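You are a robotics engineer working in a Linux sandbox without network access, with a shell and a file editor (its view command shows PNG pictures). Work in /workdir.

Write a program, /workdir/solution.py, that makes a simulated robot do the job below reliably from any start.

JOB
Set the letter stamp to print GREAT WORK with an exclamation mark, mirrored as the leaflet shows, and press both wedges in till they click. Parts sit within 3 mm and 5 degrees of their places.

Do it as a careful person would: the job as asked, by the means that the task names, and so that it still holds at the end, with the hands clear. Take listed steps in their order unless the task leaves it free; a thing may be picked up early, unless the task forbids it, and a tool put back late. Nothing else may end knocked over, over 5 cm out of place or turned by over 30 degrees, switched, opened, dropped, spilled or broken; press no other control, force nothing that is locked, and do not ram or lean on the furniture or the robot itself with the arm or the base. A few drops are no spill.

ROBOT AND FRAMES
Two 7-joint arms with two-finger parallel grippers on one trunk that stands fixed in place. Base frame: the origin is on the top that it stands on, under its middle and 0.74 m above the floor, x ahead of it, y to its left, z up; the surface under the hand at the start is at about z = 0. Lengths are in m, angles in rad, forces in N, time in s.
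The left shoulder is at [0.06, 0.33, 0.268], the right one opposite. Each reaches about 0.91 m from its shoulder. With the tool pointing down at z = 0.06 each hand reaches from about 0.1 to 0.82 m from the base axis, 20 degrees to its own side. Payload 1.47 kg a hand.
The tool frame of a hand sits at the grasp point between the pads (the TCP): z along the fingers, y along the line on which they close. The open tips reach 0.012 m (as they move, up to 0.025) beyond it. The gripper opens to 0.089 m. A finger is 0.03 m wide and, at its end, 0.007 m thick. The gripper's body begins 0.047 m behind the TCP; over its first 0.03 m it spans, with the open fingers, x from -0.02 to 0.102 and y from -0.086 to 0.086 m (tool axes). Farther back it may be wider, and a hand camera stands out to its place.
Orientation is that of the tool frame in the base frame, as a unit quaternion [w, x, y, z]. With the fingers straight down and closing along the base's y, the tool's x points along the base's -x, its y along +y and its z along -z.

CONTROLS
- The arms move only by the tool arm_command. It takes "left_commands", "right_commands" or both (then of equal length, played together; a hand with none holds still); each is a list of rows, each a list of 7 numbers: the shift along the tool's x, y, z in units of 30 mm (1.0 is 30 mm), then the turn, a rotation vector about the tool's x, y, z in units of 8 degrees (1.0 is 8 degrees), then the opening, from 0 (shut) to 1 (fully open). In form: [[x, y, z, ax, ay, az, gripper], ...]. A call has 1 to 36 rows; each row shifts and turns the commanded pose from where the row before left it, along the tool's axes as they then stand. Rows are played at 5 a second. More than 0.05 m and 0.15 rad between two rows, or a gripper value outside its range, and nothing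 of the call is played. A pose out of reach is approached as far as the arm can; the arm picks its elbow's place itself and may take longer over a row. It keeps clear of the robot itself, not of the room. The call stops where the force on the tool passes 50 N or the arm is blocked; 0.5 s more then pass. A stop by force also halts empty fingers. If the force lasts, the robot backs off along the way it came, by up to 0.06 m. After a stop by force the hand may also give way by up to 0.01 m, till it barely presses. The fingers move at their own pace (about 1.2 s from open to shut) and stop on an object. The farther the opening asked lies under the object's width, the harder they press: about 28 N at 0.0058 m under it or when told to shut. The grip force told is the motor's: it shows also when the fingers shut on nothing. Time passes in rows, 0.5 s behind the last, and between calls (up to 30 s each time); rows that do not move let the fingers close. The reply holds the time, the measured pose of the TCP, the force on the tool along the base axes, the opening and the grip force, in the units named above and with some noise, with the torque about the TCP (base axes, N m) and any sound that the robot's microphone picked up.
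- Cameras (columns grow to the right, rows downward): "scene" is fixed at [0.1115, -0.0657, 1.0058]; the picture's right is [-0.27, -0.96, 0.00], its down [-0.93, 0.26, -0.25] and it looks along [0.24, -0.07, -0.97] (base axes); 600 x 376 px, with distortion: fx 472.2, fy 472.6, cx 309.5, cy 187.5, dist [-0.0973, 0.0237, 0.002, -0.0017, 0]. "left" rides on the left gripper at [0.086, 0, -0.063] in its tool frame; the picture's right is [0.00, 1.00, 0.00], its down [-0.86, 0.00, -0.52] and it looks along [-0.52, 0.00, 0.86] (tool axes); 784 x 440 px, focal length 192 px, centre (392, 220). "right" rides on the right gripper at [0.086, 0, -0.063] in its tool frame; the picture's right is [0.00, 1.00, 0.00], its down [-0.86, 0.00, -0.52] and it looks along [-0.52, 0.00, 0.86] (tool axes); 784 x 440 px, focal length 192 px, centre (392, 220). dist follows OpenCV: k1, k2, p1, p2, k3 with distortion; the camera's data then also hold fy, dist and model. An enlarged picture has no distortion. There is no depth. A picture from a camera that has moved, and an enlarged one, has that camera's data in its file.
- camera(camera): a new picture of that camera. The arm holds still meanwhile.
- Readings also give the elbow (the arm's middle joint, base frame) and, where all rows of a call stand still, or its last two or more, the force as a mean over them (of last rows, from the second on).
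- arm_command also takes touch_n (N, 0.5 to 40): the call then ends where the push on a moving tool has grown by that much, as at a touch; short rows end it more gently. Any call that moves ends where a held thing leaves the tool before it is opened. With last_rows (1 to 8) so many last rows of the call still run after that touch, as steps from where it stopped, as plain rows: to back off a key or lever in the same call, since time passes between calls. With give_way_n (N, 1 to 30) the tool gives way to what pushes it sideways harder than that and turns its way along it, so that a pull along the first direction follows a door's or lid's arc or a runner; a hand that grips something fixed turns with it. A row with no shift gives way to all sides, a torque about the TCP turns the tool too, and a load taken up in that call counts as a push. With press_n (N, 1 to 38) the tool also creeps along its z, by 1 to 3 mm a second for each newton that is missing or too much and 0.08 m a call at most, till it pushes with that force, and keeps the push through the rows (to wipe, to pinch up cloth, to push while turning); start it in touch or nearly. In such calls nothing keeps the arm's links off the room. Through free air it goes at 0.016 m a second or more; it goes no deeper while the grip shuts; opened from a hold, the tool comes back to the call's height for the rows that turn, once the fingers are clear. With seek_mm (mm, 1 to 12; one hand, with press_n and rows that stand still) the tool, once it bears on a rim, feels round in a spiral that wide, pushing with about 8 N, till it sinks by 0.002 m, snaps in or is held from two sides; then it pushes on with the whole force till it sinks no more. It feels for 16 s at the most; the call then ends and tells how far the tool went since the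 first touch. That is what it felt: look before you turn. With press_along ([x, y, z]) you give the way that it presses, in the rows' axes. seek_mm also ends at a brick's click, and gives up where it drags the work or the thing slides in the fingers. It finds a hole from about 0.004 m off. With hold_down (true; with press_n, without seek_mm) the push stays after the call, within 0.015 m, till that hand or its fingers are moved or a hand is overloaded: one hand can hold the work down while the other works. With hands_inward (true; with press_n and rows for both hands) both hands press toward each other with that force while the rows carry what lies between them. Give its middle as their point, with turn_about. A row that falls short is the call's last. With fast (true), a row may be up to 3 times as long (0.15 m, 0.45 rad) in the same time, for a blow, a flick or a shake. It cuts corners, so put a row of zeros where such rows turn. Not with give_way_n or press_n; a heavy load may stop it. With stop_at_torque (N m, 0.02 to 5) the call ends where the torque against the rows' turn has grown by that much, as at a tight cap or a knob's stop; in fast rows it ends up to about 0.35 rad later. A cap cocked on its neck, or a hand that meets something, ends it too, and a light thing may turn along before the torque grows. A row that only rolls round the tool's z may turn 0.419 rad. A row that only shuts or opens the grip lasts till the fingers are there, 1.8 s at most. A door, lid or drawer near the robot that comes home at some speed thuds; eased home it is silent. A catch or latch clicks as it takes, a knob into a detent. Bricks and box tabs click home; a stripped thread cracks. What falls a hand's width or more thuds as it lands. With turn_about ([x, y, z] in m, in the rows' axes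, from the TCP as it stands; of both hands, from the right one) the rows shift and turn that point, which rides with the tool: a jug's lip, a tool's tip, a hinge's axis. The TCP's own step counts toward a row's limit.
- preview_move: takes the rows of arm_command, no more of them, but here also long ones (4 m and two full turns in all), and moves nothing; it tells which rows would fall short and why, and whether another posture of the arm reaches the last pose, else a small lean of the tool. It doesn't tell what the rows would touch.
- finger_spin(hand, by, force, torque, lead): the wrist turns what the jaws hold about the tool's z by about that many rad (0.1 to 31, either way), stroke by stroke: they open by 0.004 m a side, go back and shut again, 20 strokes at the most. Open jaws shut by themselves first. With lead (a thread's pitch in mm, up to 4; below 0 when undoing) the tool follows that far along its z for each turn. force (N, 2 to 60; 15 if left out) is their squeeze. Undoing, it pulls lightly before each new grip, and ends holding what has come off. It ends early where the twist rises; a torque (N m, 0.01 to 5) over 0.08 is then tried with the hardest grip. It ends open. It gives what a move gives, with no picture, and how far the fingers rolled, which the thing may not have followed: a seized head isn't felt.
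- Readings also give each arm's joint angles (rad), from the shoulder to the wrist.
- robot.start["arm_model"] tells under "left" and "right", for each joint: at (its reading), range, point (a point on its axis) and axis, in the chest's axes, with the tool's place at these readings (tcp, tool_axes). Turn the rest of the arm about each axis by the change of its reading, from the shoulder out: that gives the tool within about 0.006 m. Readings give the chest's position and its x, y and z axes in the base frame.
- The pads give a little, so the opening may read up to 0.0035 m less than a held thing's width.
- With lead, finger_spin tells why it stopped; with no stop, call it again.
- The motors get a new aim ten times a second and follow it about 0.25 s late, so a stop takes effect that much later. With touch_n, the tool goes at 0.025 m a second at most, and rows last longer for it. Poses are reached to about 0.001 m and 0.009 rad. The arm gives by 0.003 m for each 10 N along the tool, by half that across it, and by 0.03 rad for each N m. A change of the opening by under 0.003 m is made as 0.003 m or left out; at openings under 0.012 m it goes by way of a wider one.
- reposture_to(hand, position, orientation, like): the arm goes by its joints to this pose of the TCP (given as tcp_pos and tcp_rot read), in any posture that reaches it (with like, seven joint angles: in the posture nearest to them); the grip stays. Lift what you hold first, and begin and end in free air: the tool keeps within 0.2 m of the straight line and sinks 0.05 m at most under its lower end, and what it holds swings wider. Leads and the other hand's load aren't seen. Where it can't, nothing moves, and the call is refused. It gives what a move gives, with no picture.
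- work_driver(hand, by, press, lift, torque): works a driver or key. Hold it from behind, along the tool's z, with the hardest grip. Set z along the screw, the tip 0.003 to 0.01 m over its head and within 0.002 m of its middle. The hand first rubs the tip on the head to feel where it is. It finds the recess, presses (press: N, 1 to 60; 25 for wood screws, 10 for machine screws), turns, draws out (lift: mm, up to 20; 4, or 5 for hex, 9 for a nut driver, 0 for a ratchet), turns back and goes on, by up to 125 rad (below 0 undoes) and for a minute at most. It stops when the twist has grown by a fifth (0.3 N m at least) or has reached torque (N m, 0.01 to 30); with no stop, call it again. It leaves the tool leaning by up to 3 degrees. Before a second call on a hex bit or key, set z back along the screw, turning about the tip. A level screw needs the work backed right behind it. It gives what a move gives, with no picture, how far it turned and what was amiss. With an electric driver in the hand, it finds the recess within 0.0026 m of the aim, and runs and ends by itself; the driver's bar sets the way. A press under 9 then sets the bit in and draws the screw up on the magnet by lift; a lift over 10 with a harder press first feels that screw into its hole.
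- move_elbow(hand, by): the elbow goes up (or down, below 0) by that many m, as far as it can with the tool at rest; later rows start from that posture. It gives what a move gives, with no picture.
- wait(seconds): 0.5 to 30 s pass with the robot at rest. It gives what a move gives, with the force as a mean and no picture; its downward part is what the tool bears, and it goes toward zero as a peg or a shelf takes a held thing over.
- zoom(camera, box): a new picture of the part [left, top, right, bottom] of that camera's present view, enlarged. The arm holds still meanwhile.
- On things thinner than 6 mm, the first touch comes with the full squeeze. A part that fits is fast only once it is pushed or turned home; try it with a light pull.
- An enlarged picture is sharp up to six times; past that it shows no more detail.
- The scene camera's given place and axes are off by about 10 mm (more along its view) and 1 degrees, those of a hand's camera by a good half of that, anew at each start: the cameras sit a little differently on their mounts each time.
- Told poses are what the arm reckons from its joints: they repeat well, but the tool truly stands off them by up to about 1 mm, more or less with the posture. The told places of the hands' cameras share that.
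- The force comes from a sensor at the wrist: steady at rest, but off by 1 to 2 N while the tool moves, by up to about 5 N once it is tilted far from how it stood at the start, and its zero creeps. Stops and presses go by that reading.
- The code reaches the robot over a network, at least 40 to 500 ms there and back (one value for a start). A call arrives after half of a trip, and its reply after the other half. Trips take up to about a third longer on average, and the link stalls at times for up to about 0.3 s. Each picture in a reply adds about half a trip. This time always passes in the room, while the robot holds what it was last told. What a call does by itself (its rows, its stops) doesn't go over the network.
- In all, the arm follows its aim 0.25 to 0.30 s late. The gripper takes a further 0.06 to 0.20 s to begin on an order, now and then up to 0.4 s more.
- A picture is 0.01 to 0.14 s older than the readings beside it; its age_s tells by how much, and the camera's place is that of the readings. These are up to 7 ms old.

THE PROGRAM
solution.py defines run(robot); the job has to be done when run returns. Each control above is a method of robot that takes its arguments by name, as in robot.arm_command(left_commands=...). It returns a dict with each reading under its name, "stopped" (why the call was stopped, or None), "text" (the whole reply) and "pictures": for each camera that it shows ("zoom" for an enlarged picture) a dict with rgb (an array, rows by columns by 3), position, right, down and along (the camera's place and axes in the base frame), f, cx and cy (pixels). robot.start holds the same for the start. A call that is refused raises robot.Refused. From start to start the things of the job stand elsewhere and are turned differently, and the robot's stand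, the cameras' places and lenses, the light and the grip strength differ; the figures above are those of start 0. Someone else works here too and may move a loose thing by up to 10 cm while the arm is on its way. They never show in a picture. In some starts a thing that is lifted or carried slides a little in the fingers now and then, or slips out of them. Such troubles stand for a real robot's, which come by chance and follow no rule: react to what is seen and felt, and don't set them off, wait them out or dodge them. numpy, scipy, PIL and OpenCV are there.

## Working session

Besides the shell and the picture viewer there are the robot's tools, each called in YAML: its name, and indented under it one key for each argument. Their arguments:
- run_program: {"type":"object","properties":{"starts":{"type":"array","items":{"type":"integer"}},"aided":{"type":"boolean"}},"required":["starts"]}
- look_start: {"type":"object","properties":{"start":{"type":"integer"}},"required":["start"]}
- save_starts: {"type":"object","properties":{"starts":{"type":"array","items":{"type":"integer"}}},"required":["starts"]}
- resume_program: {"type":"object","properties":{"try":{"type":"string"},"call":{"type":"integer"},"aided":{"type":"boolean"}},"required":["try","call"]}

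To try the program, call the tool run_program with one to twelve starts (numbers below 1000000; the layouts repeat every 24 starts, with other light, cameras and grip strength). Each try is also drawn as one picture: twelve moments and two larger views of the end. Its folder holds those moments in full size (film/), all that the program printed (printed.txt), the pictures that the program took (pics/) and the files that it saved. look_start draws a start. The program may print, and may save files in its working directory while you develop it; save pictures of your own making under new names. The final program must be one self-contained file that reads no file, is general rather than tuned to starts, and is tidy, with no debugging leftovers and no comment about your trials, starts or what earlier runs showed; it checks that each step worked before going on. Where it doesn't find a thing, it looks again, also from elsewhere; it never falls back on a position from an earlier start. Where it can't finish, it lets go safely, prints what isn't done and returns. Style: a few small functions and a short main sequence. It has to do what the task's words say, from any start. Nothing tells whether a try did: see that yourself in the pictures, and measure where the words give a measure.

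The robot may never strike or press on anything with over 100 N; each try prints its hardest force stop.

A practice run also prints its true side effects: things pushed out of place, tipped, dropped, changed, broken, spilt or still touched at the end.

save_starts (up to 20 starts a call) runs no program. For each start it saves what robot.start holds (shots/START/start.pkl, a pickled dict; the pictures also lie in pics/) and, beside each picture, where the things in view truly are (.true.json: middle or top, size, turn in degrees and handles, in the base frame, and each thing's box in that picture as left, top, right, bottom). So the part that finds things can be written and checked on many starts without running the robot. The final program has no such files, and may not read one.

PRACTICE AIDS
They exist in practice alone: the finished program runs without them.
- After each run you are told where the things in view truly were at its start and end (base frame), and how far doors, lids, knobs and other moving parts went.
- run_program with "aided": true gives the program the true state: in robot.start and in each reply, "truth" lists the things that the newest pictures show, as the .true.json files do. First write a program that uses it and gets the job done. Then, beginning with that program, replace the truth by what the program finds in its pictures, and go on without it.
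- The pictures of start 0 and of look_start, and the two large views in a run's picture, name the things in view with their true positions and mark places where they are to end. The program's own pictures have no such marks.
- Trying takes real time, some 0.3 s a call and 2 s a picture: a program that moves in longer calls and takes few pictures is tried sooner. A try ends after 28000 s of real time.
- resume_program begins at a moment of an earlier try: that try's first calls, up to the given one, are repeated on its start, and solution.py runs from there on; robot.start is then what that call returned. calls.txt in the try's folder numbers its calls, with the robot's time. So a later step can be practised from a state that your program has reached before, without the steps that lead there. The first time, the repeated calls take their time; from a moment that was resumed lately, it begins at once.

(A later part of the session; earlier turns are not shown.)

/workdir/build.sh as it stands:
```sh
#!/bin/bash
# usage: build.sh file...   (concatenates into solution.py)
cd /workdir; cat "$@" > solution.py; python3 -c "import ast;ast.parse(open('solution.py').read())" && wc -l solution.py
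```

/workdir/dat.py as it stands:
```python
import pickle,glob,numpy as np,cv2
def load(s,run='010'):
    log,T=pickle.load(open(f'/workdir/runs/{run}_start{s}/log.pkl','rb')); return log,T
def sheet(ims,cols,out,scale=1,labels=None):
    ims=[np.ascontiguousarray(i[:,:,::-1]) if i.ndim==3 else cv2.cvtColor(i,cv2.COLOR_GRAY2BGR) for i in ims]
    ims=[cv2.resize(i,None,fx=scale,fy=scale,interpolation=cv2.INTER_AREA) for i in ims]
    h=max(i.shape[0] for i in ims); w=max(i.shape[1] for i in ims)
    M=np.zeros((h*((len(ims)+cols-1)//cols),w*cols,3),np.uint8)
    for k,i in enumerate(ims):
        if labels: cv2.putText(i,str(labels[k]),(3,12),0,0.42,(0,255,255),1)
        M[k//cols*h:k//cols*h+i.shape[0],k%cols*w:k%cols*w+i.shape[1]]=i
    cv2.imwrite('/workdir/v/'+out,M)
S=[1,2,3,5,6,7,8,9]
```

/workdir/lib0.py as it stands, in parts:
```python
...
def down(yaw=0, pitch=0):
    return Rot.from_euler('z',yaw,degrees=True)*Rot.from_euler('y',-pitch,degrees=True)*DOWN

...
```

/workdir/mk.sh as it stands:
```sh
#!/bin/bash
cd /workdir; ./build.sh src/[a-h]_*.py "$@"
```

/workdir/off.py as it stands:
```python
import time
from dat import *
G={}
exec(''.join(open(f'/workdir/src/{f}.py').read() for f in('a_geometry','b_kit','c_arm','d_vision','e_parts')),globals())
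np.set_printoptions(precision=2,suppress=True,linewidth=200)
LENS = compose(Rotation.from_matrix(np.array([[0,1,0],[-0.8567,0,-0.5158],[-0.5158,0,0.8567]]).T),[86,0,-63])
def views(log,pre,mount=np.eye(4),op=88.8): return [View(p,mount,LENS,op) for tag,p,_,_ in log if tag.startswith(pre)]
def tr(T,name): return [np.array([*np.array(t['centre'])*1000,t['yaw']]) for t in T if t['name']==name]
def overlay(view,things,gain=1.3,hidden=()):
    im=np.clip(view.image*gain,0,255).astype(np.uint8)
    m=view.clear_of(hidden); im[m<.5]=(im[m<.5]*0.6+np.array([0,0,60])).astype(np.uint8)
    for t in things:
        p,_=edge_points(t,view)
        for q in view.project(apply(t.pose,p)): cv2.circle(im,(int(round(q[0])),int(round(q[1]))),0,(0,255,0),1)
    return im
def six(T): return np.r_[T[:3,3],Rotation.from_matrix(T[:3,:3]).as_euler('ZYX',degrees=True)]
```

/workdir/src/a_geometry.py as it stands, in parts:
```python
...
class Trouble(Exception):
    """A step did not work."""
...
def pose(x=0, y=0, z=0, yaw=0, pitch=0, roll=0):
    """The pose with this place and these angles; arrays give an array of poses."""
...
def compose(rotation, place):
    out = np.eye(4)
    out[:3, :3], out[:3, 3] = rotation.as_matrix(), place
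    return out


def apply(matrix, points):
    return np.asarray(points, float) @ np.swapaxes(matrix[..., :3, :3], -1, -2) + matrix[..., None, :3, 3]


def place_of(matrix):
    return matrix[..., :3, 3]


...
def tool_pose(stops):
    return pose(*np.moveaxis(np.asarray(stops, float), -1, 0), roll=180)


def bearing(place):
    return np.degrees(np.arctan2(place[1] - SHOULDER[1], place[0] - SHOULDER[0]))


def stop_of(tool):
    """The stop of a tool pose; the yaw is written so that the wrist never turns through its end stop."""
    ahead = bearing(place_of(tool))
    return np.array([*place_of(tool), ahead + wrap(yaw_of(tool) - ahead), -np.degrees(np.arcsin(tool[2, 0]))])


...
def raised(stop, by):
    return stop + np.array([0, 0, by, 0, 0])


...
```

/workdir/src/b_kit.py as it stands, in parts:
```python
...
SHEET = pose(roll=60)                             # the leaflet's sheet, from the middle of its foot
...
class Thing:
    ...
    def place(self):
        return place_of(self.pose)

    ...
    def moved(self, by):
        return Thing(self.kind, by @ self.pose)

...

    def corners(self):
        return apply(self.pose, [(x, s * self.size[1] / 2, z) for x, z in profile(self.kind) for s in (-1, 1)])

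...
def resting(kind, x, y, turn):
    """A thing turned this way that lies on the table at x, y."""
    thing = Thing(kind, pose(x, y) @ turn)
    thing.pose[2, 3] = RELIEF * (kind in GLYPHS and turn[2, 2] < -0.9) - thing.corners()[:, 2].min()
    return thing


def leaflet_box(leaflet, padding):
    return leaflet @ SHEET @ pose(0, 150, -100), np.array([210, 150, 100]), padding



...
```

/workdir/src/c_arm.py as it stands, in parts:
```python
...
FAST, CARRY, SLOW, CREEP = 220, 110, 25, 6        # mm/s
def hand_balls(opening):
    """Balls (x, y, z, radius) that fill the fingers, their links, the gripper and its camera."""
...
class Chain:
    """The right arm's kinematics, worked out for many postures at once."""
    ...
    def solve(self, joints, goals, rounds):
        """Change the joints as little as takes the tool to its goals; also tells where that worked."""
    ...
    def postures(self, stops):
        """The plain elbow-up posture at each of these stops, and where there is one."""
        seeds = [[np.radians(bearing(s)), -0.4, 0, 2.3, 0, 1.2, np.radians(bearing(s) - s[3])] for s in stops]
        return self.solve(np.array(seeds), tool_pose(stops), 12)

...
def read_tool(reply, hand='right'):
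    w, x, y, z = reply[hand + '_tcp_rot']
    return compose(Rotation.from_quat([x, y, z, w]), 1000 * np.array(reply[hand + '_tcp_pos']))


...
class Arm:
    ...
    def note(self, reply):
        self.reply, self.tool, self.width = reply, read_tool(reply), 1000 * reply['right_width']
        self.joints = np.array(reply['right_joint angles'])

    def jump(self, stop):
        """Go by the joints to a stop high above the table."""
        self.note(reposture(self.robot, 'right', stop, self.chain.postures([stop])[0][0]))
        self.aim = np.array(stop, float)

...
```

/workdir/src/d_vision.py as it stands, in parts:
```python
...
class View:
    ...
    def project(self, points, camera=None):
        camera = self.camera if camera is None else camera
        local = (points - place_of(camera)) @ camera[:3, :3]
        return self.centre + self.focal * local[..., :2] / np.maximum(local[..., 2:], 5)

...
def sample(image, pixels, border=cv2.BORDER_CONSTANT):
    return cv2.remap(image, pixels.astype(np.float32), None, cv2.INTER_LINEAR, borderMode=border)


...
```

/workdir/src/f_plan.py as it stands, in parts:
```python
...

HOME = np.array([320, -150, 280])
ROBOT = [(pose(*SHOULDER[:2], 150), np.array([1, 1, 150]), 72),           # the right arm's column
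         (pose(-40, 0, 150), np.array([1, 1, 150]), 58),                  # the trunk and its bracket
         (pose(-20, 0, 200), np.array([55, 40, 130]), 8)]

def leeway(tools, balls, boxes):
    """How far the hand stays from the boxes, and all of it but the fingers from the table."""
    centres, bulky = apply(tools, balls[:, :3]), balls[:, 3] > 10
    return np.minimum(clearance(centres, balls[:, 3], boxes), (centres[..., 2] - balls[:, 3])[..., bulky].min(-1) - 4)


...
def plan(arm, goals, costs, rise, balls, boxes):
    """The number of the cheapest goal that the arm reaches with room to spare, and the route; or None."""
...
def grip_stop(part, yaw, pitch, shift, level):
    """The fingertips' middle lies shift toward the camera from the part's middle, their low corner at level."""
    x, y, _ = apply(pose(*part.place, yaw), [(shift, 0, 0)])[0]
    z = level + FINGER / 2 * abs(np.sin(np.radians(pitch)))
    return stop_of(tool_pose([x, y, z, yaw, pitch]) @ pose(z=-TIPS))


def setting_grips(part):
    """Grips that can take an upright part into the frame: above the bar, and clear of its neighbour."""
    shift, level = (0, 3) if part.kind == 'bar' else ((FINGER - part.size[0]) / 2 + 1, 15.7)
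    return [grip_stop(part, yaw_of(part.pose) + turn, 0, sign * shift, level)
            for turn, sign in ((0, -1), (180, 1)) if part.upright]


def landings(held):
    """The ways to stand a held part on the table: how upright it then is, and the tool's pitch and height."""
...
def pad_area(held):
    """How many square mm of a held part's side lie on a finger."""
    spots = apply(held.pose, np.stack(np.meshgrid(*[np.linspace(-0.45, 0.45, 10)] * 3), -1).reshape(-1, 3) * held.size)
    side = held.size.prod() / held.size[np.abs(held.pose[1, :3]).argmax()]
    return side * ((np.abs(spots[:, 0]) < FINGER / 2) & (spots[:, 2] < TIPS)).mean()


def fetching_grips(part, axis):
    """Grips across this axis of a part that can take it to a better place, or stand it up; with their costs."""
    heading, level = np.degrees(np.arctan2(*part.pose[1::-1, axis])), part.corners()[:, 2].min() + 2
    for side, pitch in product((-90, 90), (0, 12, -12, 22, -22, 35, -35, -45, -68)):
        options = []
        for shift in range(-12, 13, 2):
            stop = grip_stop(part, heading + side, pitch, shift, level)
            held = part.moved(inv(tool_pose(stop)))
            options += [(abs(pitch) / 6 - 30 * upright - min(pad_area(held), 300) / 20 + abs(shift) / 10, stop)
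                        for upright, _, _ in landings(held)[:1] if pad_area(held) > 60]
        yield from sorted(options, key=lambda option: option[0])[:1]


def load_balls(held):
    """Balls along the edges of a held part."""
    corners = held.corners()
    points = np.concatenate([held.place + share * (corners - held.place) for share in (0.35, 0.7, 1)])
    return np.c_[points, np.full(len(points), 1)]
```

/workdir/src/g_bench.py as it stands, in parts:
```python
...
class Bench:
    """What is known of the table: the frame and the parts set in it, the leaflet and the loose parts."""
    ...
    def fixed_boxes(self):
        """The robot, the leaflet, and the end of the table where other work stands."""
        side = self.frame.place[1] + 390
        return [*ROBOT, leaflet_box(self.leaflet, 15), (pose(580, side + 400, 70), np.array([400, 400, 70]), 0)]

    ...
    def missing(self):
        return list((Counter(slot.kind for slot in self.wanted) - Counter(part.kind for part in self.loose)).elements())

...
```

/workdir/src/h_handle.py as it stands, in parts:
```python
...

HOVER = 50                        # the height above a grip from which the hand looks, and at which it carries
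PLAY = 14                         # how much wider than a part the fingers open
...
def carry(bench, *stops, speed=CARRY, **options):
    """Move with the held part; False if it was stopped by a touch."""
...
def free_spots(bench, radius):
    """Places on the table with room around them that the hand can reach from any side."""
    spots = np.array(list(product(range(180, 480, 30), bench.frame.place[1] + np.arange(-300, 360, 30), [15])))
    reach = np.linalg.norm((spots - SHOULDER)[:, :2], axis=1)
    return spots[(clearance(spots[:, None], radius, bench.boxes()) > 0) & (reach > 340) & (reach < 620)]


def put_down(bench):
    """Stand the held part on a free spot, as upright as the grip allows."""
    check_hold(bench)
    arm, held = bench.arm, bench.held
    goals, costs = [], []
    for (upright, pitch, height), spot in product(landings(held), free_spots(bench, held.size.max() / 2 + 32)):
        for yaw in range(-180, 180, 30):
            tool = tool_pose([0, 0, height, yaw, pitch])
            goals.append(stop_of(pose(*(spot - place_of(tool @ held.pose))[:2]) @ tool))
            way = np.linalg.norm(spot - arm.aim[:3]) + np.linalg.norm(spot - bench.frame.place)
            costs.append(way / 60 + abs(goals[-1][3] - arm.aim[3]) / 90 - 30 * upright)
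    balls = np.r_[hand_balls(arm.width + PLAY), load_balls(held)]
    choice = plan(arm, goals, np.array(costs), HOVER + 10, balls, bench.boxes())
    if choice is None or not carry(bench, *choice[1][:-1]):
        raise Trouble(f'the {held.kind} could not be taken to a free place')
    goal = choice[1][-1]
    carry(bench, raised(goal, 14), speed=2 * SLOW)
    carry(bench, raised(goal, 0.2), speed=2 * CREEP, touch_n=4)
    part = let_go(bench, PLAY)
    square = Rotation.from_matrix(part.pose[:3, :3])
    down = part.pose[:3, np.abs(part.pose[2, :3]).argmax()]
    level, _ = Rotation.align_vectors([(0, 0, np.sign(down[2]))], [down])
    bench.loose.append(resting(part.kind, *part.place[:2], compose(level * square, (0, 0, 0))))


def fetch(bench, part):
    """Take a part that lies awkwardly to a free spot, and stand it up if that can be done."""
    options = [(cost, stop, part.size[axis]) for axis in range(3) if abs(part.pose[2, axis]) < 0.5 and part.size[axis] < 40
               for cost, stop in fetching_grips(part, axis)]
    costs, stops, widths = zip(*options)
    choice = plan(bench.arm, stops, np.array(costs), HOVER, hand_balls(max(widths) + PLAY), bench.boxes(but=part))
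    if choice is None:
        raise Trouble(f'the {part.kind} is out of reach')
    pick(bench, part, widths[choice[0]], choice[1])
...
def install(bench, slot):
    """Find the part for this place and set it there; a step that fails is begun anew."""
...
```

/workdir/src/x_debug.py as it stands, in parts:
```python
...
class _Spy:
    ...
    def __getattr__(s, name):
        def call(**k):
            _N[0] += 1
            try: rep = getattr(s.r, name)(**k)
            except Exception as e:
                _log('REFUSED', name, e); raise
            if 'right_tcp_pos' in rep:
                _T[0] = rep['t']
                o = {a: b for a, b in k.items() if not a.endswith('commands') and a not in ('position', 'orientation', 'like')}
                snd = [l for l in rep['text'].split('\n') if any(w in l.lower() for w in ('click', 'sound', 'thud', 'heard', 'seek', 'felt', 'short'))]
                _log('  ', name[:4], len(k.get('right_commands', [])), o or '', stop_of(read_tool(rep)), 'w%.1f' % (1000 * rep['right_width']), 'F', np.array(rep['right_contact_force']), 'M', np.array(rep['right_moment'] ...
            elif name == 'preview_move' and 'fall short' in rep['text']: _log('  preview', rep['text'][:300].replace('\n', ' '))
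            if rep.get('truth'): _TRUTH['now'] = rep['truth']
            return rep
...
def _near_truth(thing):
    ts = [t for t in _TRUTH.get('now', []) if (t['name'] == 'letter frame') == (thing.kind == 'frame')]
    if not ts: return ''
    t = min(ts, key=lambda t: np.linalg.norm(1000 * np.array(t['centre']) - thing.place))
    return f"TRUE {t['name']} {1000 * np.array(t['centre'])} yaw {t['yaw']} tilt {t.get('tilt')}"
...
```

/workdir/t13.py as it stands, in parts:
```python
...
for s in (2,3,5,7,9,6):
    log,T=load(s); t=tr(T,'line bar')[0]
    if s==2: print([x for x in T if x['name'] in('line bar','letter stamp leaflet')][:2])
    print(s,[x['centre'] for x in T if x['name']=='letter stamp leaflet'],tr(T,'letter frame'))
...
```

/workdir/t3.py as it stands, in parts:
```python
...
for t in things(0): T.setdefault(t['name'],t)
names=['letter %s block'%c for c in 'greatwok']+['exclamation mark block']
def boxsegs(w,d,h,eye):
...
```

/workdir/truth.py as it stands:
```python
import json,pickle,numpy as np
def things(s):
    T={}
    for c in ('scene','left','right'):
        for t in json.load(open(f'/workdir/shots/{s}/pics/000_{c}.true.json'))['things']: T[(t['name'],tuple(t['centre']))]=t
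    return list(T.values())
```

```bash
cd /workdir && cat > mock.py <<'EOF'
import sys,pickle,time,glob
from truth import things
exec(''.join(open(f).read() for f in sorted(glob.glob('/workdir/src/[a-h]_*.py'))),globals())
np.set_printoptions(precision=1,suppress=True,linewidth=200)
class Fake:
    Refused=KeyError
    def __init__(s,n):
        s.start=pickle.load(open(f'shots/{n}/start.pkl','rb')); s.ch=Chain(s.start); s.q=np.array(s.start['right_joint angles']); s.T=read_tool(s.start); s.w=88.8; s.t=0; s.obj=0
    def rep(s):
        x,y,z,w=Rotation.from_matrix(s.T[:3,:3]).as_quat()
        return {'right_tcp_pos':s.T[:3,3]/1000,'right_tcp_rot':[w,x,y,z],'right_width':max(s.w,s.obj)/1000,'right_joint angles':s.q,'stopped':None,'text':'click'}
    def arm_command(s,right_commands=(),**k):
        for r in right_commands:
            s.T=s.T@compose(Rotation.from_rotvec(np.array(r[3:6])*8,degrees=True),np.array(r[:3])*30); s.w=r[6]*88.8; s.t+=.2
            q,ok=s.ch.solve(s.q[None],s.T[None],4); s.q=q[0]
            if not ok[0]: s.bad+=1
        s.t+=.8
        return s.rep()
    bad=0
    def preview_move(s,**k): return {'text':''}
    def reposture_to(s,hand,position,orientation,like):
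        s.q=np.array(like); w,x,y,z=orientation; s.T=compose(Rotation.from_quat([x,y,z,w]),np.array(position)*1000); s.t+=3; return s.rep()
def look_again(bench,part): return part
def check_hold(b): pass
def check_frame(b): pass
_pick=pick
def pick(b,part,width,route):
    b.arm.robot.obj=width; LOG.append(f'{part.kind}{route[-1][4]:+.0f}'); _pick(b,part,width,route)
_lg=let_go
def let_go(b,play):
    if play==PLAY: LOG.append(f'>{b.arm.aim[:2].round()}{b.arm.aim[4]:+.0f}')
    r=_lg(b,play); b.arm.robot.obj=0; return r
def setup(n):
    R=Fake(n); b=Bench(R); T=things(n)
    for t in T:
        x,y,z=np.array(t['centre'])*1000; nm=t['name']
        if nm=='letter frame': b.frame=resting('frame',x,y,pose(yaw=t['yaw']))
        elif nm=='letter stamp leaflet': b.leaflet=pose(x-94,y,0,-90)
        elif nm=='line bar': b.loose.append(resting('bar',x,y,pose(yaw=t['yaw'])))
        elif nm=='locking wedge': b.loose.append(resting('wedge',x,y,pose(yaw=t['yaw']+180)@pose(pitch=90)))
        elif nm=='exclamation mark block': b.loose.append(resting('!',x,y,pose(yaw=t['yaw'])))
        elif nm.startswith('letter') and nm.endswith('block'): b.loose.append(resting(nm.split()[1].upper(),x,y,pose(yaw=t['yaw'])))
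    b.arm.jump([300,-150,300,0,0]); return R,b
if __name__=='__main__':
  for n in map(int,sys.argv[1:]):
    R,b=setup(n); LOG=[]; t0=time.time(); miss=b.missing()
    for k in miss: b.wanted.remove([w for w in b.wanted if w.kind==k][0])
    try:
        for slot in list(b.wanted): install(b,slot)
    except Trouble as e: print('FAIL',e)
    print(n,'missing',miss,' '.join(LOG),'bad',R.bad,'t',round(R.t),'cpu',round(time.time()-t0))
EOF
(python3 mock.py 0 1 2 3 4 5 > m0.txt 2>&1 &) ; timeout 550 python3 mock.py 6 7 8 9 10 11 2>&1 | uniq -c | grep -v click; sleep 5; grep -v click m0.txt | uniq -c
```

```text
      1 6 missing [] bar-0 G+22 >[ 455. -202.]+22 G-0 R-0 E+0 A+0 T-0 W+22 >[180.   9.]+22 W-0 O-0 R-0 K-0 !-0 wedge+22 >[ 450. -264.]-68 wedge-0 wedge-68 >[ 429. -344.]+22 wedge+0 bad 0 t 514 cpu 6
      1 7 missing [] bar-0 G+0 R+0 E+12 >[ 423. -304.]+12 E-0 A-0 T-0 W-22 >[ 428. -295.]-22 W-0 O-0 R-35 >[192.   7.]-35 R-0 K+22 >[188.   5.]+22 K-0 !-0 >[390. -90.]+0 !-0 wedge+22 >[ 390. -174.]-68 wedge-0 wedge+22 >[ 390. -186.]-68 wedge-0 bad 0 t 583 cpu 7
      1 Trying again: the bar could not be taken to a free place.
      1 FAIL the bar could not be taken to a free place
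      1 8 missing [] bar-35 bad 0 t 15 cpu 0
      1 FAIL the wedge could not be set
      1 9 missing [] bar-0 G+12 >[ 450. -165.]+12 G-0 R-0 E-0 A-0 T-0 W-0 O-0 R-0 K+22 >[ 425. -252.]+22 K-0 !+0 wedge-0 >[240. -20.]+0 wedge-0 >[240. -20.]+0 wedge-0 >[240. -20.]+0 wedge-0 >[240. -20.]-0 wedge-0 >[240. -20.]+0 wedge-0 >[240. -20.]+0 wedge-0 >[240. -20.]-0 wedge-0 >[240. -20.]+0 bad 0 t 518 cpu 8
      1 FAIL the wedge could not be set
      1 10 missing [] bar+0 G-0 R-12 >[ 390. -145.]-12 R-0 E-0 A+12 >[177.   4.]+12 A-0 T-0 W+22 >[185.   8.]+22 W-0 O+0 R-0 K+0 !-0 wedge+22 >[249. 132.]-68 wedge-0 wedge-0 >[390.  -0.]-0 wedge-0 >[390.  -0.]-0 wedge-0 >[390.  -0.]-0 wedge-0 >[390.  -0.]-0 wedge-0 >[390.  -0.]-0 wedge-0 >[390.  -0.]-0 wedge-0 >[390.  -0.]-0 wedge-0 >[390.  -0.]-0 bad 0 t 646 cpu 10
      1 Traceback (most recent call last):
      1   File "/workdir/mock.py", line 49, in <module>
      1     for slot in list(b.wanted): install(b,slot)
      1                                 ~~~~~~~^^^^^^^^
      1   File "<string>", line 1068, in install
      1   File "<string>", line 851, in find
      1   File "<string>", line 851, in <lambda>
      1 AttributeError: 'NoneType' object has no attribute 'place'
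      1 0 missing [] bar-0 G-0 R-0 E-0 A-0 T+0 W+12 >[ 423. -256.]+12 W-0 O-0 R+22 >[ 425. -252.]+22 R-0 K+0 !-0 wedge+22 >[ 408. -311.]-68 wedge+0 wedge+22 >[339.  82.]-68 wedge+0 bad 0 t 501 cpu 6
      8 Trying again: the bar is out of reach.
      1 FAIL the bar could not be set
      1 1 missing []  bad 0 t 27 cpu 1
      1 2 missing [] bar-0 G-12 >[ 423. -286.]-12 G+0 R-12 >[ 423. -264.]-12 R-0 E-0 A-22 >[ 425. -252.]-22 A-0 T-0 W-0 O-0 R+22 >[215.  18.]+22 R-0 K-0 !-0 wedge+22 >[192. -11.]-68 wedge-0 wedge+0 >[240. -20.]+0 wedge+22 >[261.  52.]-68 wedge-0 bad 0 t 567 cpu 8
      1 3 missing [] bar-0 G-0 R-0 E+12 >[ 393. -116.]+12 E+0 A-0 T+0 W-0 O-0 R-0 K+12 >[ 393. -176.]+12 K-0 !-0 wedge+22 >[198. 111.]-68 wedge-0 wedge-68 >[ 390. -221.]+22 wedge-0 bad 0 t 503 cpu 6
      1 Trying again: the bar could not be taken to a free place.
      1 FAIL the bar could not be taken to a free place
      1 4 missing [] bar-22 bad 0 t 16 cpu 0
      1 Traceback (most recent call last):
      1   File "/workdir/mock.py", line 49, in <module>
      1     for slot in list(b.wanted): install(b,slot)
      1                                 ~~~~~~~^^^^^^^^
      1   File "<string>", line 1068, in install
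      1   File "<string>", line 851, in find
      1   File "<string>", line 851, in <lambda>
      1 AttributeError: 'NoneType' object has no attribute 'place'
```

```bash
cd /workdir && cat > t14.py <<'EOF'
from off import *
M=pickle.load(open('mounts.pkl','rb')); ims=[]
for s in (5,9,1,3):
    log,T=load(s); V=views(log,'mid',M[s][0]); t=tr(T,'letter stamp leaflet')[0]
    lf=pose(t[0]-94,t[1],0,-90); v=V[0]
    g=np.stack(np.meshgrid(np.arange(-230,230,.5),np.arange(320,-20,-.5),[0]),-1)[:,:,0]
    v=V[1]; im=sample(v.image,v.project(apply(lf@SHEET,g.reshape(-1,3))).reshape(g.shape[:2]+(2,)))
    im=np.clip(im*220/np.percentile(im,95),0,255).astype(np.uint8)
    for x in(-210,210): cv2.line(im,((x+230)*2,0),((x+230)*2,680),(255,0,0),1)
    for y in(0,300): cv2.line(im,(0,(320-y)*2),(920,(320-y)*2),(255,0,0),1)
    ims.append(im)
sheet(ims,2,'m1.png',.8)
EOF
python3 t14.py; grep -h "letter frame" runs/009_start11/printed.txt | head -2; python3 -c "
from truth import things
print([(t['name'],t['centre']) for t in things(11) if 'leaflet' in t['name'] or 'frame' in t['name']])"; ls runs/009_start11
```

```text
[('letter stamp leaflet', [0.599, -0.162, 0.133])]
calls.txt
film
film.png
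log.pkl
pics
printed.txt
solution.py
```

View /workdir/v/m1.png

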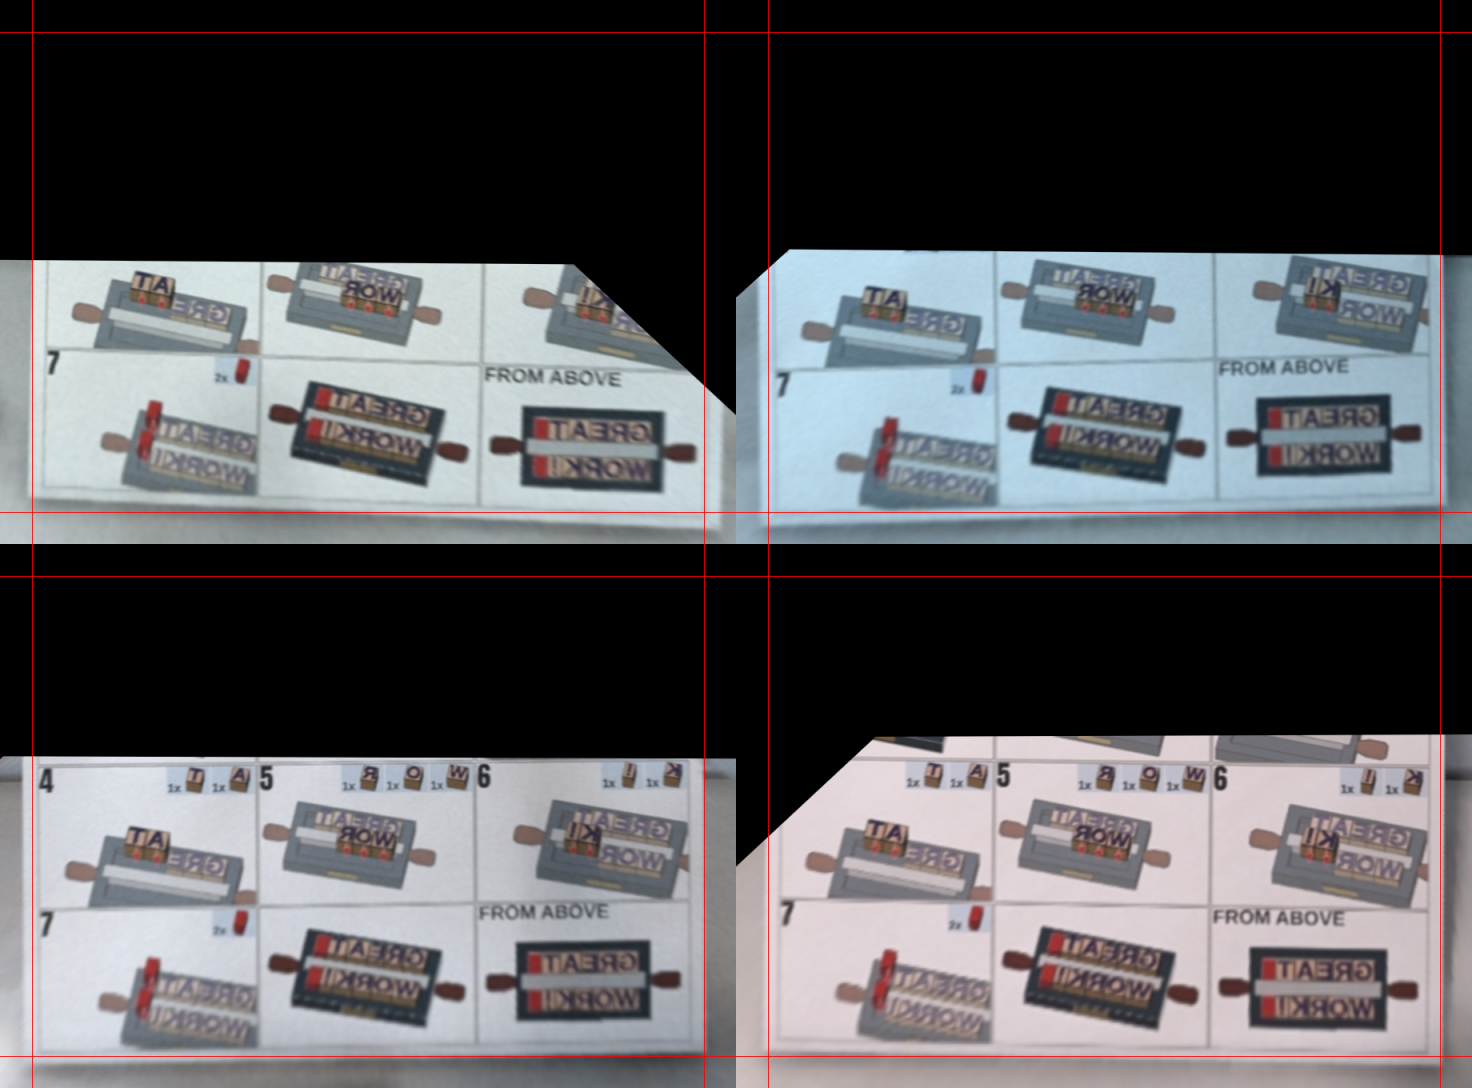

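```bash
cd /workdir && python3 - <<'EOF'
s=open('src/g_bench.py').read()
s=s.replace("leaflet_box(self.leaflet, 15)","leaflet_box(self.leaflet, 7)")
open('src/g_bench.py','w').write(s)
s=open('src/h_handle.py').read()
s=s.replace("free_spots(bench, held.size.max() / 2 + 32)","free_spots(bench, 46)")
s=s.replace('''            way = np.linalg.norm(spot - arm.aim[:3]) + np.linalg.norm(spot - bench.frame.place)
            costs.append(way / 60 + abs(goals[-1][3] - arm.aim[3]) / 90 - 30 * upright)
''','''            way = np.linalg.norm(spot - arm.aim[:3]) + np.linalg.norm(spot - bench.frame.place)
            head_outward = (pose(yaw=-bearing(spot)) @ tool @ held.pose)[0, 2]
            costs.append(way / 60 + abs(goals[-1][3] - arm.aim[3]) / 90 - 30 * upright - 5 * head_outward)
''')
open('src/h_handle.py','w').write(s)
s=open('mock.py').read()
s=s.replace("    b.arm.jump([300","    if b.frame is None: b.frame=resting('frame',*{5:(335,-310),11:(335,-160)}[n],pose(yaw=-90))\n    b.arm.jump([300")
open('mock.py','w').write(s)
EOF
(python3 mock.py 1 4 5 > m0.txt 2>&1 &) ; timeout 550 python3 mock.py 8 9 10 11 2>&1 | uniq -c | grep -v click; sleep 3; grep -v click m0.txt | uniq -c; ./mk.sh src/x_debug.py
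```

```text
      1 FAIL the wedge could not be set
      1 8 missing [] bar-35 >[ 420. -292.]-35 bar-0 G-0 R-0 E-0 A-0 T-0 W-0 O+0 R+35 >[187.  12.]+35 R+0 K-0 !-0 wedge+22 >[390. -96.]-68 wedge-0 wedge-0 >[ 390. -150.]+0 wedge+0 >[ 390. -120.]+0 wedge+0 >[ 390. -120.]+0 wedge-0 >[ 390. -120.]+0 wedge-0 >[ 390. -120.]+0 wedge-0 >[ 390. -120.]+0 wedge-0 >[ 390. -120.]-0 wedge-0 >[ 390. -120.]+0 bad 0 t 600 cpu 9
      1 9 missing [] bar-0 G+12 >[ 450. -165.]+12 G-0 R-0 E-0 A-0 T-0 W-0 O-0 R-0 K+22 >[ 425. -252.]+22 K-0 !+0 wedge-0 >[240. -20.]+0 wedge+22 >[228.  31.]-68 wedge-0 wedge+22 >[ 450. -266.]-68 wedge-0 bad 0 t 499 cpu 6
      1 FAIL the wedge could not be set
      1 10 missing [] bar+0 G-0 R-12 >[ 390. -145.]-12 R-0 E-0 A+12 >[177.   4.]+12 A-0 T-0 W+22 >[185.   8.]+22 W-0 O+0 R-0 K+0 !-0 wedge+22 >[249. 132.]-68 wedge-0 wedge-0 >[390.  -0.]-0 wedge-0 >[390. -30.]-0 wedge+0 >[390. -30.]+0 wedge-0 >[390. -30.]-0 wedge-0 >[390. -30.]+0 wedge-0 >[390. -30.]-0 wedge+0 >[390. -30.]+0 wedge+0 >[390. -30.]+0 bad 0 t 647 cpu 10
      8 Trying again: the A is out of reach.
      1 FAIL the A could not be set
      1 11 missing [] bar-0 G+12 >[ 423. -314.]+12 G-0 R-0 E-12 >[240. -35.]-12 E-0 bad 0 t 185 cpu 3
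      1 1 missing [] bar-0 G+0 R+0 E-0 A-0 T-12 >[214.  -7.]-12 T-0 W-0 O-0 R-0 K-0 !+0 wedge+22 >[ 390. -154.]-68 wedge-0 wedge+22 >[201.  68.]-68 wedge-0 bad 0 t 494 cpu 5
      1 4 missing [] bar-22 >[ 428. -247.]-22 bar-0 G+12 >[ 417. -294.]+12 G+0 R-0 E+12 >[ 423. -256.]+12 E-0 A-0 T-0 W-0 O-0 R-0 K+12 >[ 424. -293.]+12 K-0 !-0 wedge+22 >[291.  82.]-68 wedge-0 wedge+22 >[ 432. -341.]-68 wedge+0 bad 1 t 563 cpu 6
      1 Traceback (most recent call last):
      1   File "/workdir/mock.py", line 50, in <module>
      1     for slot in list(b.wanted): install(b,slot)
      1                                 ~~~~~~~^^^^^^^^
      1   File "<string>", line 1071, in install
      1   File "<string>", line 765, in boxes
      1   File "<string>", line 759, in fixed_boxes
      1   File "<string>", line 216, in leaflet_box
      1 ValueError: matmul: Input operand 0 does not have enough dimensions (has 0, gufunc core with signature (n?,k),(k,m?)->(n?,m?) requires 1)
1173 solution.py
```

```bash
cd /workdir && python3 - <<'EOF'
import pickle
from truth import things
for s in (5,11):
    L=pickle.load(open(f'runs/009_start{s}/log.pkl','rb'))
    print([(t['name'][:10],t['centre'][:2],t['yaw']) for t in L[1] if 'leaflet' in t['name'] or 'frame' in t['name'] or s==11 and ('block' in t['name'] or 'wedge' in t['name'])])
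EOF
```

```text
[('letter fra', [0.335, -0.31], -90.0), ('letter sta', [0.612, -0.346], -92.0), ('letter sta', [0.675, -0.262], -90.0)]
[('letter g b', [0.202, -0.448], -138.0), ('letter r b', [0.427, -0.438], 154.0), ('letter e b', [0.17, -0.193], -97.0), ('letter a b', [0.312, -0.079], 99.0), ('letter t b', [0.249, -0.144], -86.0), ('letter w b', [0.334, -0.558], 165.0), ('letter o b', [0.36, -0.071], 76.0), ('letter r b', [0.261, -0.442], 82.0), ('letter k b', [0.244, -0.197], 34.0), ('exclamatio', [0.295, -0.486], -101.0), ('locking we', [0.423, -0.039], -99.0), ('locking we', [0.318, -0.441], 123.0), ('letter sta', [0.599, -0.162], -91.0), ('letter fra', [0.335, -0.26], -90.0), ('roller fra', [0.34, 0.38], -90.0), ('letter sta', [0.603, -0.158], -91.0)]
```

```bash
cd /workdir && python3 - <<'EOF'
s=open('src/f_plan.py').read()
i,j=s.index('def fetching_grips'),s.index('def load_balls')
s=s[:i]+'''def fetching_grips(part):
    """Grips that can take a part to a better place or stand it up: how upright, cost, stop and width."""
    level, found = part.corners()[:, 2].min() + 2, []
    axes = [axis for axis in range(3) if abs(part.pose[2, axis]) < 0.5 and part.size[axis] < 40]
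    for axis, side, pitch in product(axes, (-90, 90), (0, 12, -12, 22, -22, 35, -35, -45, -68)):
        options = []
        for shift in range(-12, 13, 2):
            stop = grip_stop(part, np.degrees(np.arctan2(*part.pose[1::-1, axis])) + side, pitch, shift, level)
            held = part.moved(inv(tool_pose(stop)))
            area = pad_area(held)
            options += [(upright, abs(pitch) / 6 + abs(shift) / 10 - min(area, 300) / 20 - 30 * upright, stop, part.size[axis])
                        for upright, _, _ in landings(held)[:1] if area > 60]
        found += sorted(options, key=lambda option: option[1])[:1]
    return found


def can_go_on(arm, part, moves, boxes):
    """For each of the moves of a resting part, whether the hand could then set it, or stand it up further."""
    grips = setting_grips(part) or [stop for upright, _, stop, _ in fetching_grips(part) if upright > part.pose[2, 2] + 0.5]
    tools = (moves[:, None] @ tool_pose(grips)).reshape(-1, 4, 4)
    able = leeway(tools, hand_balls(26 + PLAY), boxes) > 4
    able &= arm.chain.postures([stop_of(tool) for tool in tools])[1]
    return able.reshape(len(moves), -1).any(1)


'''+s[j:]
s=s.replace("HOME = np.array([320, -150, 280])\n","""HOME = np.array([320, -150, 280])
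HOVER = 50                        # the height above a grip from which the hand looks, and at which it carries
PLAY = 14                         # how much wider than a part the fingers open
""")
open('src/f_plan.py','w').write(s)
s=open('src/h_handle.py').read()
i,j=s.index('HOVER = 50'),s.index('def look_again')
s=s[:i]+s[j:]
i,j=s.index('def put_down'),s.index('def check_frame')
s=s[:i]+'''def put_down(bench):
    """Stand the held part on a free spot, as upright as the grip allows."""
    check_hold(bench)
    arm, held, boxes = bench.arm, bench.held, bench.boxes()
    moves = np.array([pose(*spot[:2], 0, yaw) for spot in free_spots(bench, 46) for yaw in range(-180, 180, 30)])
    way = sum(np.linalg.norm(place_of(moves) - end, axis=1) for end in (arm.aim[:3], bench.frame.place))
    goals, costs = [], []
    for upright, pitch, height in landings(held):
        tool = tool_pose([0, 0, height, 0, pitch])
        tool[:2, 3] = -place_of(tool @ held.pose)[:2]
        stops = np.array([stop_of(move @ tool) for move in moves])
        handy = can_go_on(arm, held.moved(tool), moves, boxes)
        goals, costs = [*goals, *stops], [*costs, *way / 60 + abs(stops[:, 3] - arm.aim[3]) / 90 - 30 * upright - 20 * handy]
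    choice = plan(arm, goals, np.array(costs), HOVER + 10, np.r_[hand_balls(arm.width + PLAY), load_balls(held)], boxes)
    if choice is None or not carry(bench, *choice[1][:-1]):
        raise Trouble(f'the {held.kind} could not be taken to a free place')
    goal = choice[1][-1]
    carry(bench, raised(goal, 14), speed=2 * SLOW)
    carry(bench, raised(goal, 0.2), speed=2 * CREEP, touch_n=4)
    bench.loose.append(let_go(bench, PLAY).settled())


def fetch(bench, part):
    """Take a part that lies awkwardly to a free spot, and stand it up if that can be done."""
    _, costs, stops, widths = zip(*fetching_grips(part))
    choice = plan(bench.arm, stops, np.array(costs), HOVER, hand_balls(max(widths) + PLAY), bench.boxes(but=part))
    if choice is None:
        raise Trouble(f'the {part.kind} is out of reach')
    pick(bench, part, widths[choice[0]], choice[1])
    put_down(bench)


'''+s[j:]
open('src/h_handle.py','w').write(s)
s=open('src/b_kit.py').read()
s=s.replace('''    def corners(self):''','''    def settled(self):
        """The same thing at rest on the table, on the side that it has most nearly down."""
        up = self.pose[:3, np.abs(self.pose[2, :3]).argmax()]
        level, _ = Rotation.align_vectors([(0, 0, np.sign(up[2]))], [up])
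        return resting(self.kind, *self.place[:2], compose(level * Rotation.from_matrix(self.pose[:3, :3]), 0))

    def corners(self):''')
open('src/b_kit.py','w').write(s)
s=open('mock.py').read()
s=s.replace("11:(335,-160)","11:(335,-260)").replace("    b.arm.jump([300","    if b.leaflet is None: b.leaflet=pose(518,-346,0,-92)\n    b.arm.jump([300")
open('mock.py','w').write(s)
EOF
(python3 mock.py 0 1 2 3 4 5 > m0.txt 2>&1 &) ; timeout 550 python3 mock.py 6 7 8 9 10 11 2>&1 | uniq -c | grep -v click| sed 's/ [A-Z!]-0//g; s/ [A-Z!]+0//g'; sleep 8; grep -v click m0.txt | uniq -c | sed 's/ [A-Z!]-0//g; s/ [A-Z!]+0//g'; ./mk.sh src/x_debug.py
```

```text
      1 6 missing [] bar-0 G+22 >[ 455. -202.]+22 W+22 >[180.   9.]+22 wedge+22 >[ 450. -264.]-68 wedge-0 wedge-68 >[ 429. -344.]+22 wedge+0 bad 0 t 514 cpu 6
      1 7 missing [] bar-0 E+12 >[ 423. -304.]+12 W-22 >[ 428. -295.]-22 R-35 >[192.   7.]-35 K+22 >[188.   5.]+22 wedge+22 >[ 390. -174.]-68 wedge-0 wedge+22 >[ 390. -186.]-68 wedge-0 bad 0 t 559 cpu 7
      1 8 missing [] bar-35 >[ 420. -292.]-35 bar-0 R+35 >[187.  12.]+35 wedge+22 >[390. -96.]-68 wedge-0 wedge-0 >[ 390. -150.]+0 wedge+22 >[ 390. -144.]-68 wedge-0 bad 0 t 517 cpu 7
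      1 9 missing [] bar-0 G+12 >[ 450. -165.]+12 K+22 >[ 425. -252.]+22 wedge-0 >[240. -20.]+0 wedge+22 >[228.   1.]-68 wedge-0 wedge+22 >[ 450. -266.]-68 wedge-0 bad 0 t 495 cpu 7
      1 10 missing [] bar+0 R-12 >[ 390. -145.]-12 A+12 >[177.   4.]+12 W+22 >[185.   8.]+22 wedge+22 >[249. 132.]-68 wedge+0 wedge-0 >[390.   0.]-0 wedge+22 >[390.  24.]-68 wedge-0 bad 0 t 562 cpu 7
      1 11 missing [] bar-0 G+12 >[ 363. -504.]+12 E-12 >[ 450. -195.]-12 >[300. -80.]+0 wedge+22 >[ 450. -356.]-68 wedge-0 wedge+22 >[ 450. -104.]-68 wedge-0 bad 0 t 508 cpu 6
      1 0 missing [] bar-0 W+12 >[ 423. -256.]+12 R+22 >[ 425. -252.]+22 wedge+22 >[ 408. -281.]-68 wedge+0 wedge+22 >[339.  82.]-68 wedge+0 bad 0 t 501 cpu 6
      1 1 missing [] bar-0 T-12 >[214.  -7.]-12 wedge+22 >[ 390. -154.]-68 wedge-0 wedge+22 >[201.  68.]-68 wedge-0 bad 0 t 494 cpu 6
      1 2 missing [] bar-0 G-12 >[ 423. -286.]-12 R-12 >[ 423. -264.]-12 A-22 >[ 425. -252.]-22 R+22 >[215.  18.]+22 wedge+22 >[192. -11.]-68 wedge-0 wedge+0 >[240. -20.]+0 wedge+22 >[261.  52.]-68 wedge-0 bad 0 t 566 cpu 8
      1 3 missing [] bar-0 E+12 >[ 393. -116.]+12 K+12 >[ 393. -176.]+12 wedge+22 >[198. 111.]-68 wedge-0 wedge-68 >[ 390. -221.]+22 wedge-0 bad 0 t 503 cpu 6
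      1 4 missing [] bar-22 >[ 428. -247.]-22 bar-0 G+12 >[ 417. -294.]+12 E+12 >[ 423. -256.]+12 K+12 >[ 424. -293.]+12 wedge+22 >[291.  82.]-68 wedge-0 wedge+22 >[ 432. -341.]-68 wedge-0 bad 1 t 563 cpu 7
      1 5 missing ['E'] bar-0 >[ 450. -100.]-0 T+22 >[338. -95.]+22 K+22 >[ 385. -498.]+22 >[ 420. -160.]+0 wedge+22 >[ 450. -316.]-68 wedge-0 wedge+12 >[ 361. -129.]+12 wedge+22 >[ 369. -118.]-68 wedge-0 bad 0 t 536 cpu 8
1183 solution.py
```

run_program:
  starts: [0,1]
  aided: true

```text
start 0: the program ran to its end; ended at 794 s after 513 calls; force stops 0; side effects: none; picture: runs/011_start0/film.png
truly, at the start (base frame, m): line bar middle [0.452, 0.019, 0.007], turned 84.0 degrees; letter g block middle [0.476, -0.198, 0.014], turned -30.0 degrees; letter r block middle [0.128, -0.094, 0.014], turned -123.0 degrees; letter e block middle [0.278, -0.25, 0.014], turned -177.0 degrees; letter a block middle [0.411, -0.203, 0.014], turned 104.0 degrees; letter t block middle [0.245, 0.053, 0.014], turned -126.0 degrees; letter w block middle [0.192, -0.191, 0.014], turned -43.0 degrees; letter o block middle [0.229, -0.068, 0.014], turned -94.0 degrees; letter r block middle [0.212, -0.31, 0.014], turned 27.0 degrees; letter k block middle [0.402, -0.421, 0.014], turned 172.0 degrees; exclamation mark block middle [0.23, -0.014, 0.014], turned -63.0 degrees; locking wedge middle [0.35, 0.204, 0.007], turned 139.0 degrees; locking wedge middle [0.396, -0.34, 0.007], turned -130.0 degrees; letter stamp leaflet middle [0.614, -0.145, 0.133], turned -88.0 degrees; letter frame middle [0.335, -0.11, 0.012], turned -90.0 degrees; wooden grip middle [0.445, 0.305, 0.048], turned -90.0 degrees
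truly, at the end (base frame, m): line bar middle [0.335, -0.109, 0.019], turned -90.0 degrees; letter g block middle [0.356, -0.161, 0.026], turned -90.0 degrees; letter r block middle [0.356, -0.138, 0.026], turned -90.0 degrees; letter e block middle [0.356, -0.118, 0.026], turned -90.0 degrees; letter a block middle [0.356, -0.096, 0.026], turned -90.0 degrees; letter t block middle [0.356, -0.073, 0.026], turned -89.0 degrees; letter w block middle [0.315, -0.158, 0.026], turned -90.0 degrees; letter o block middle [0.315, -0.133, 0.026], turned -90.0 degrees; letter r block middle [0.315, -0.111, 0.026], turned -90.0 degrees; letter k block middle [0.315, -0.088, 0.026], turned -90.0 degrees; exclamation mark block middle [0.314, -0.069, 0.026], turned -91.0 degrees; locking wedge middle [0.315, -0.054, 0.024], turned 90.0 degrees; locking wedge middle [0.356, -0.054, 0.024], turned 90.0 degrees; letter frame middle [0.335, -0.11, 0.012], turned -90.0 degrees; letter stamp leaflet middle [0.614, -0.145, 0.133], turned -88.0 degrees; roller frame middle [0.34, 0.53, 0.068], turned -90.0 degrees
solution.py:1151: UserWarning: Gimbal lock detected. Setting third angle to zero since it is not possible to uniquely determine all angles.
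  t0 = _tm.process_time(); r = f(*a, **k); after(r, _tm.process_time() - t0, *a, **k); return r
Trying again: the G lies otherwise than expected.
Trying again: the G is not where it was.
Trying again: the A does not go into its place.
click False
click False
calls 513 t 794.1 real 2177

start 1: the program ran to its end; ended at 513 s after 388 calls; force stops 0; side effects: none; picture: runs/011_start1/film.png
truly, at the start (base frame, m): line bar middle [0.434, -0.102, 0.007], turned 94.0 degrees; letter g block middle [0.37, -0.199, 0.014], turned 157.0 degrees; letter r block middle [0.193, -0.102, 0.014], turned -59.0 degrees; letter e block middle [0.399, -0.324, 0.014], turned 130.0 degrees; letter a block middle [0.298, -0.006, 0.014], turned -172.0 degrees; letter t block middle [0.184, -0.156, 0.014], turned -159.0 degrees; letter w block middle [0.129, 0.042, 0.014], turned -173.0 degrees; letter o block middle [0.276, 0.051, 0.014], turned 45.0 degrees; letter r block middle [0.463, -0.41, 0.014], turned -162.0 degrees; letter k block middle [0.305, -0.335, 0.014], turned -48.0 degrees; exclamation mark block middle [0.375, -0.017, 0.014], turned -57.0 degrees; locking wedge middle [0.049, 0.064, 0.007], turned -90.0 degrees; locking wedge middle [0.114, -0.163, 0.007], turned -111.0 degrees; letter stamp leaflet middle [0.561, -0.155, 0.133], turned -90.0 degrees; letter frame middle [0.285, -0.16, 0.012], turned -90.0 degrees; wooden grip middle [0.395, 0.255, 0.048], turned -90.0 degrees
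truly, at the end (base frame, m): line bar middle [0.285, -0.16, 0.019], turned -90.0 degrees; letter g block middle [0.306, -0.21, 0.026], turned -90.0 degrees; letter r block middle [0.305, -0.188, 0.026], turned -90.0 degrees; letter e block middle [0.306, -0.168, 0.026], turned -90.0 degrees; letter a block middle [0.306, -0.146, 0.026], turned -90.0 degrees; letter t block middle [0.306, -0.122, 0.026], turned -90.0 degrees; letter w block middle [0.265, -0.208, 0.026], turned -90.0 degrees; letter o block middle [0.264, -0.183, 0.026], turned 90.0 degrees; letter r block middle [0.265, -0.16, 0.026], turned -90.0 degrees; letter k block middle [0.265, -0.138, 0.026], turned -90.0 degrees; exclamation mark block middle [0.265, -0.119, 0.026], turned -91.0 degrees; locking wedge middle [0.049, 0.064, 0.007], turned -90.0 degrees; locking wedge middle [0.306, -0.105, 0.024], turned 90.0 degrees; letter frame middle [0.285, -0.16, 0.012], turned -90.0 degrees; letter stamp leaflet middle [0.561, -0.155, 0.133], turned -90.0 degrees; roller frame middle [0.29, 0.48, 0.068], turned -90.0 degrees
solution.py:1151: UserWarning: Gimbal lock detected. Setting third angle to zero since it is not possible to uniquely determine all angles.
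  t0 = _tm.process_time(); r = f(*a, **k); after(r, _tm.process_time() - t0, *a, **k); return r
Trying again: the G is not where it was.
click False
Trying again: the wedge is out of reach.
Trying again: the wedge is out of reach.
Trying again: the wedge is out of reach.
Trying again: the wedge is out of reach.
Trying again: the wedge is out of reach.
Trying again: the wedge is out of reach.
Trying again: the wedge is out of reach.
Trying again: the wedge is out of reach.
Stopped: the wedge could not be set.
calls 388 t 513.1 real 1311
```

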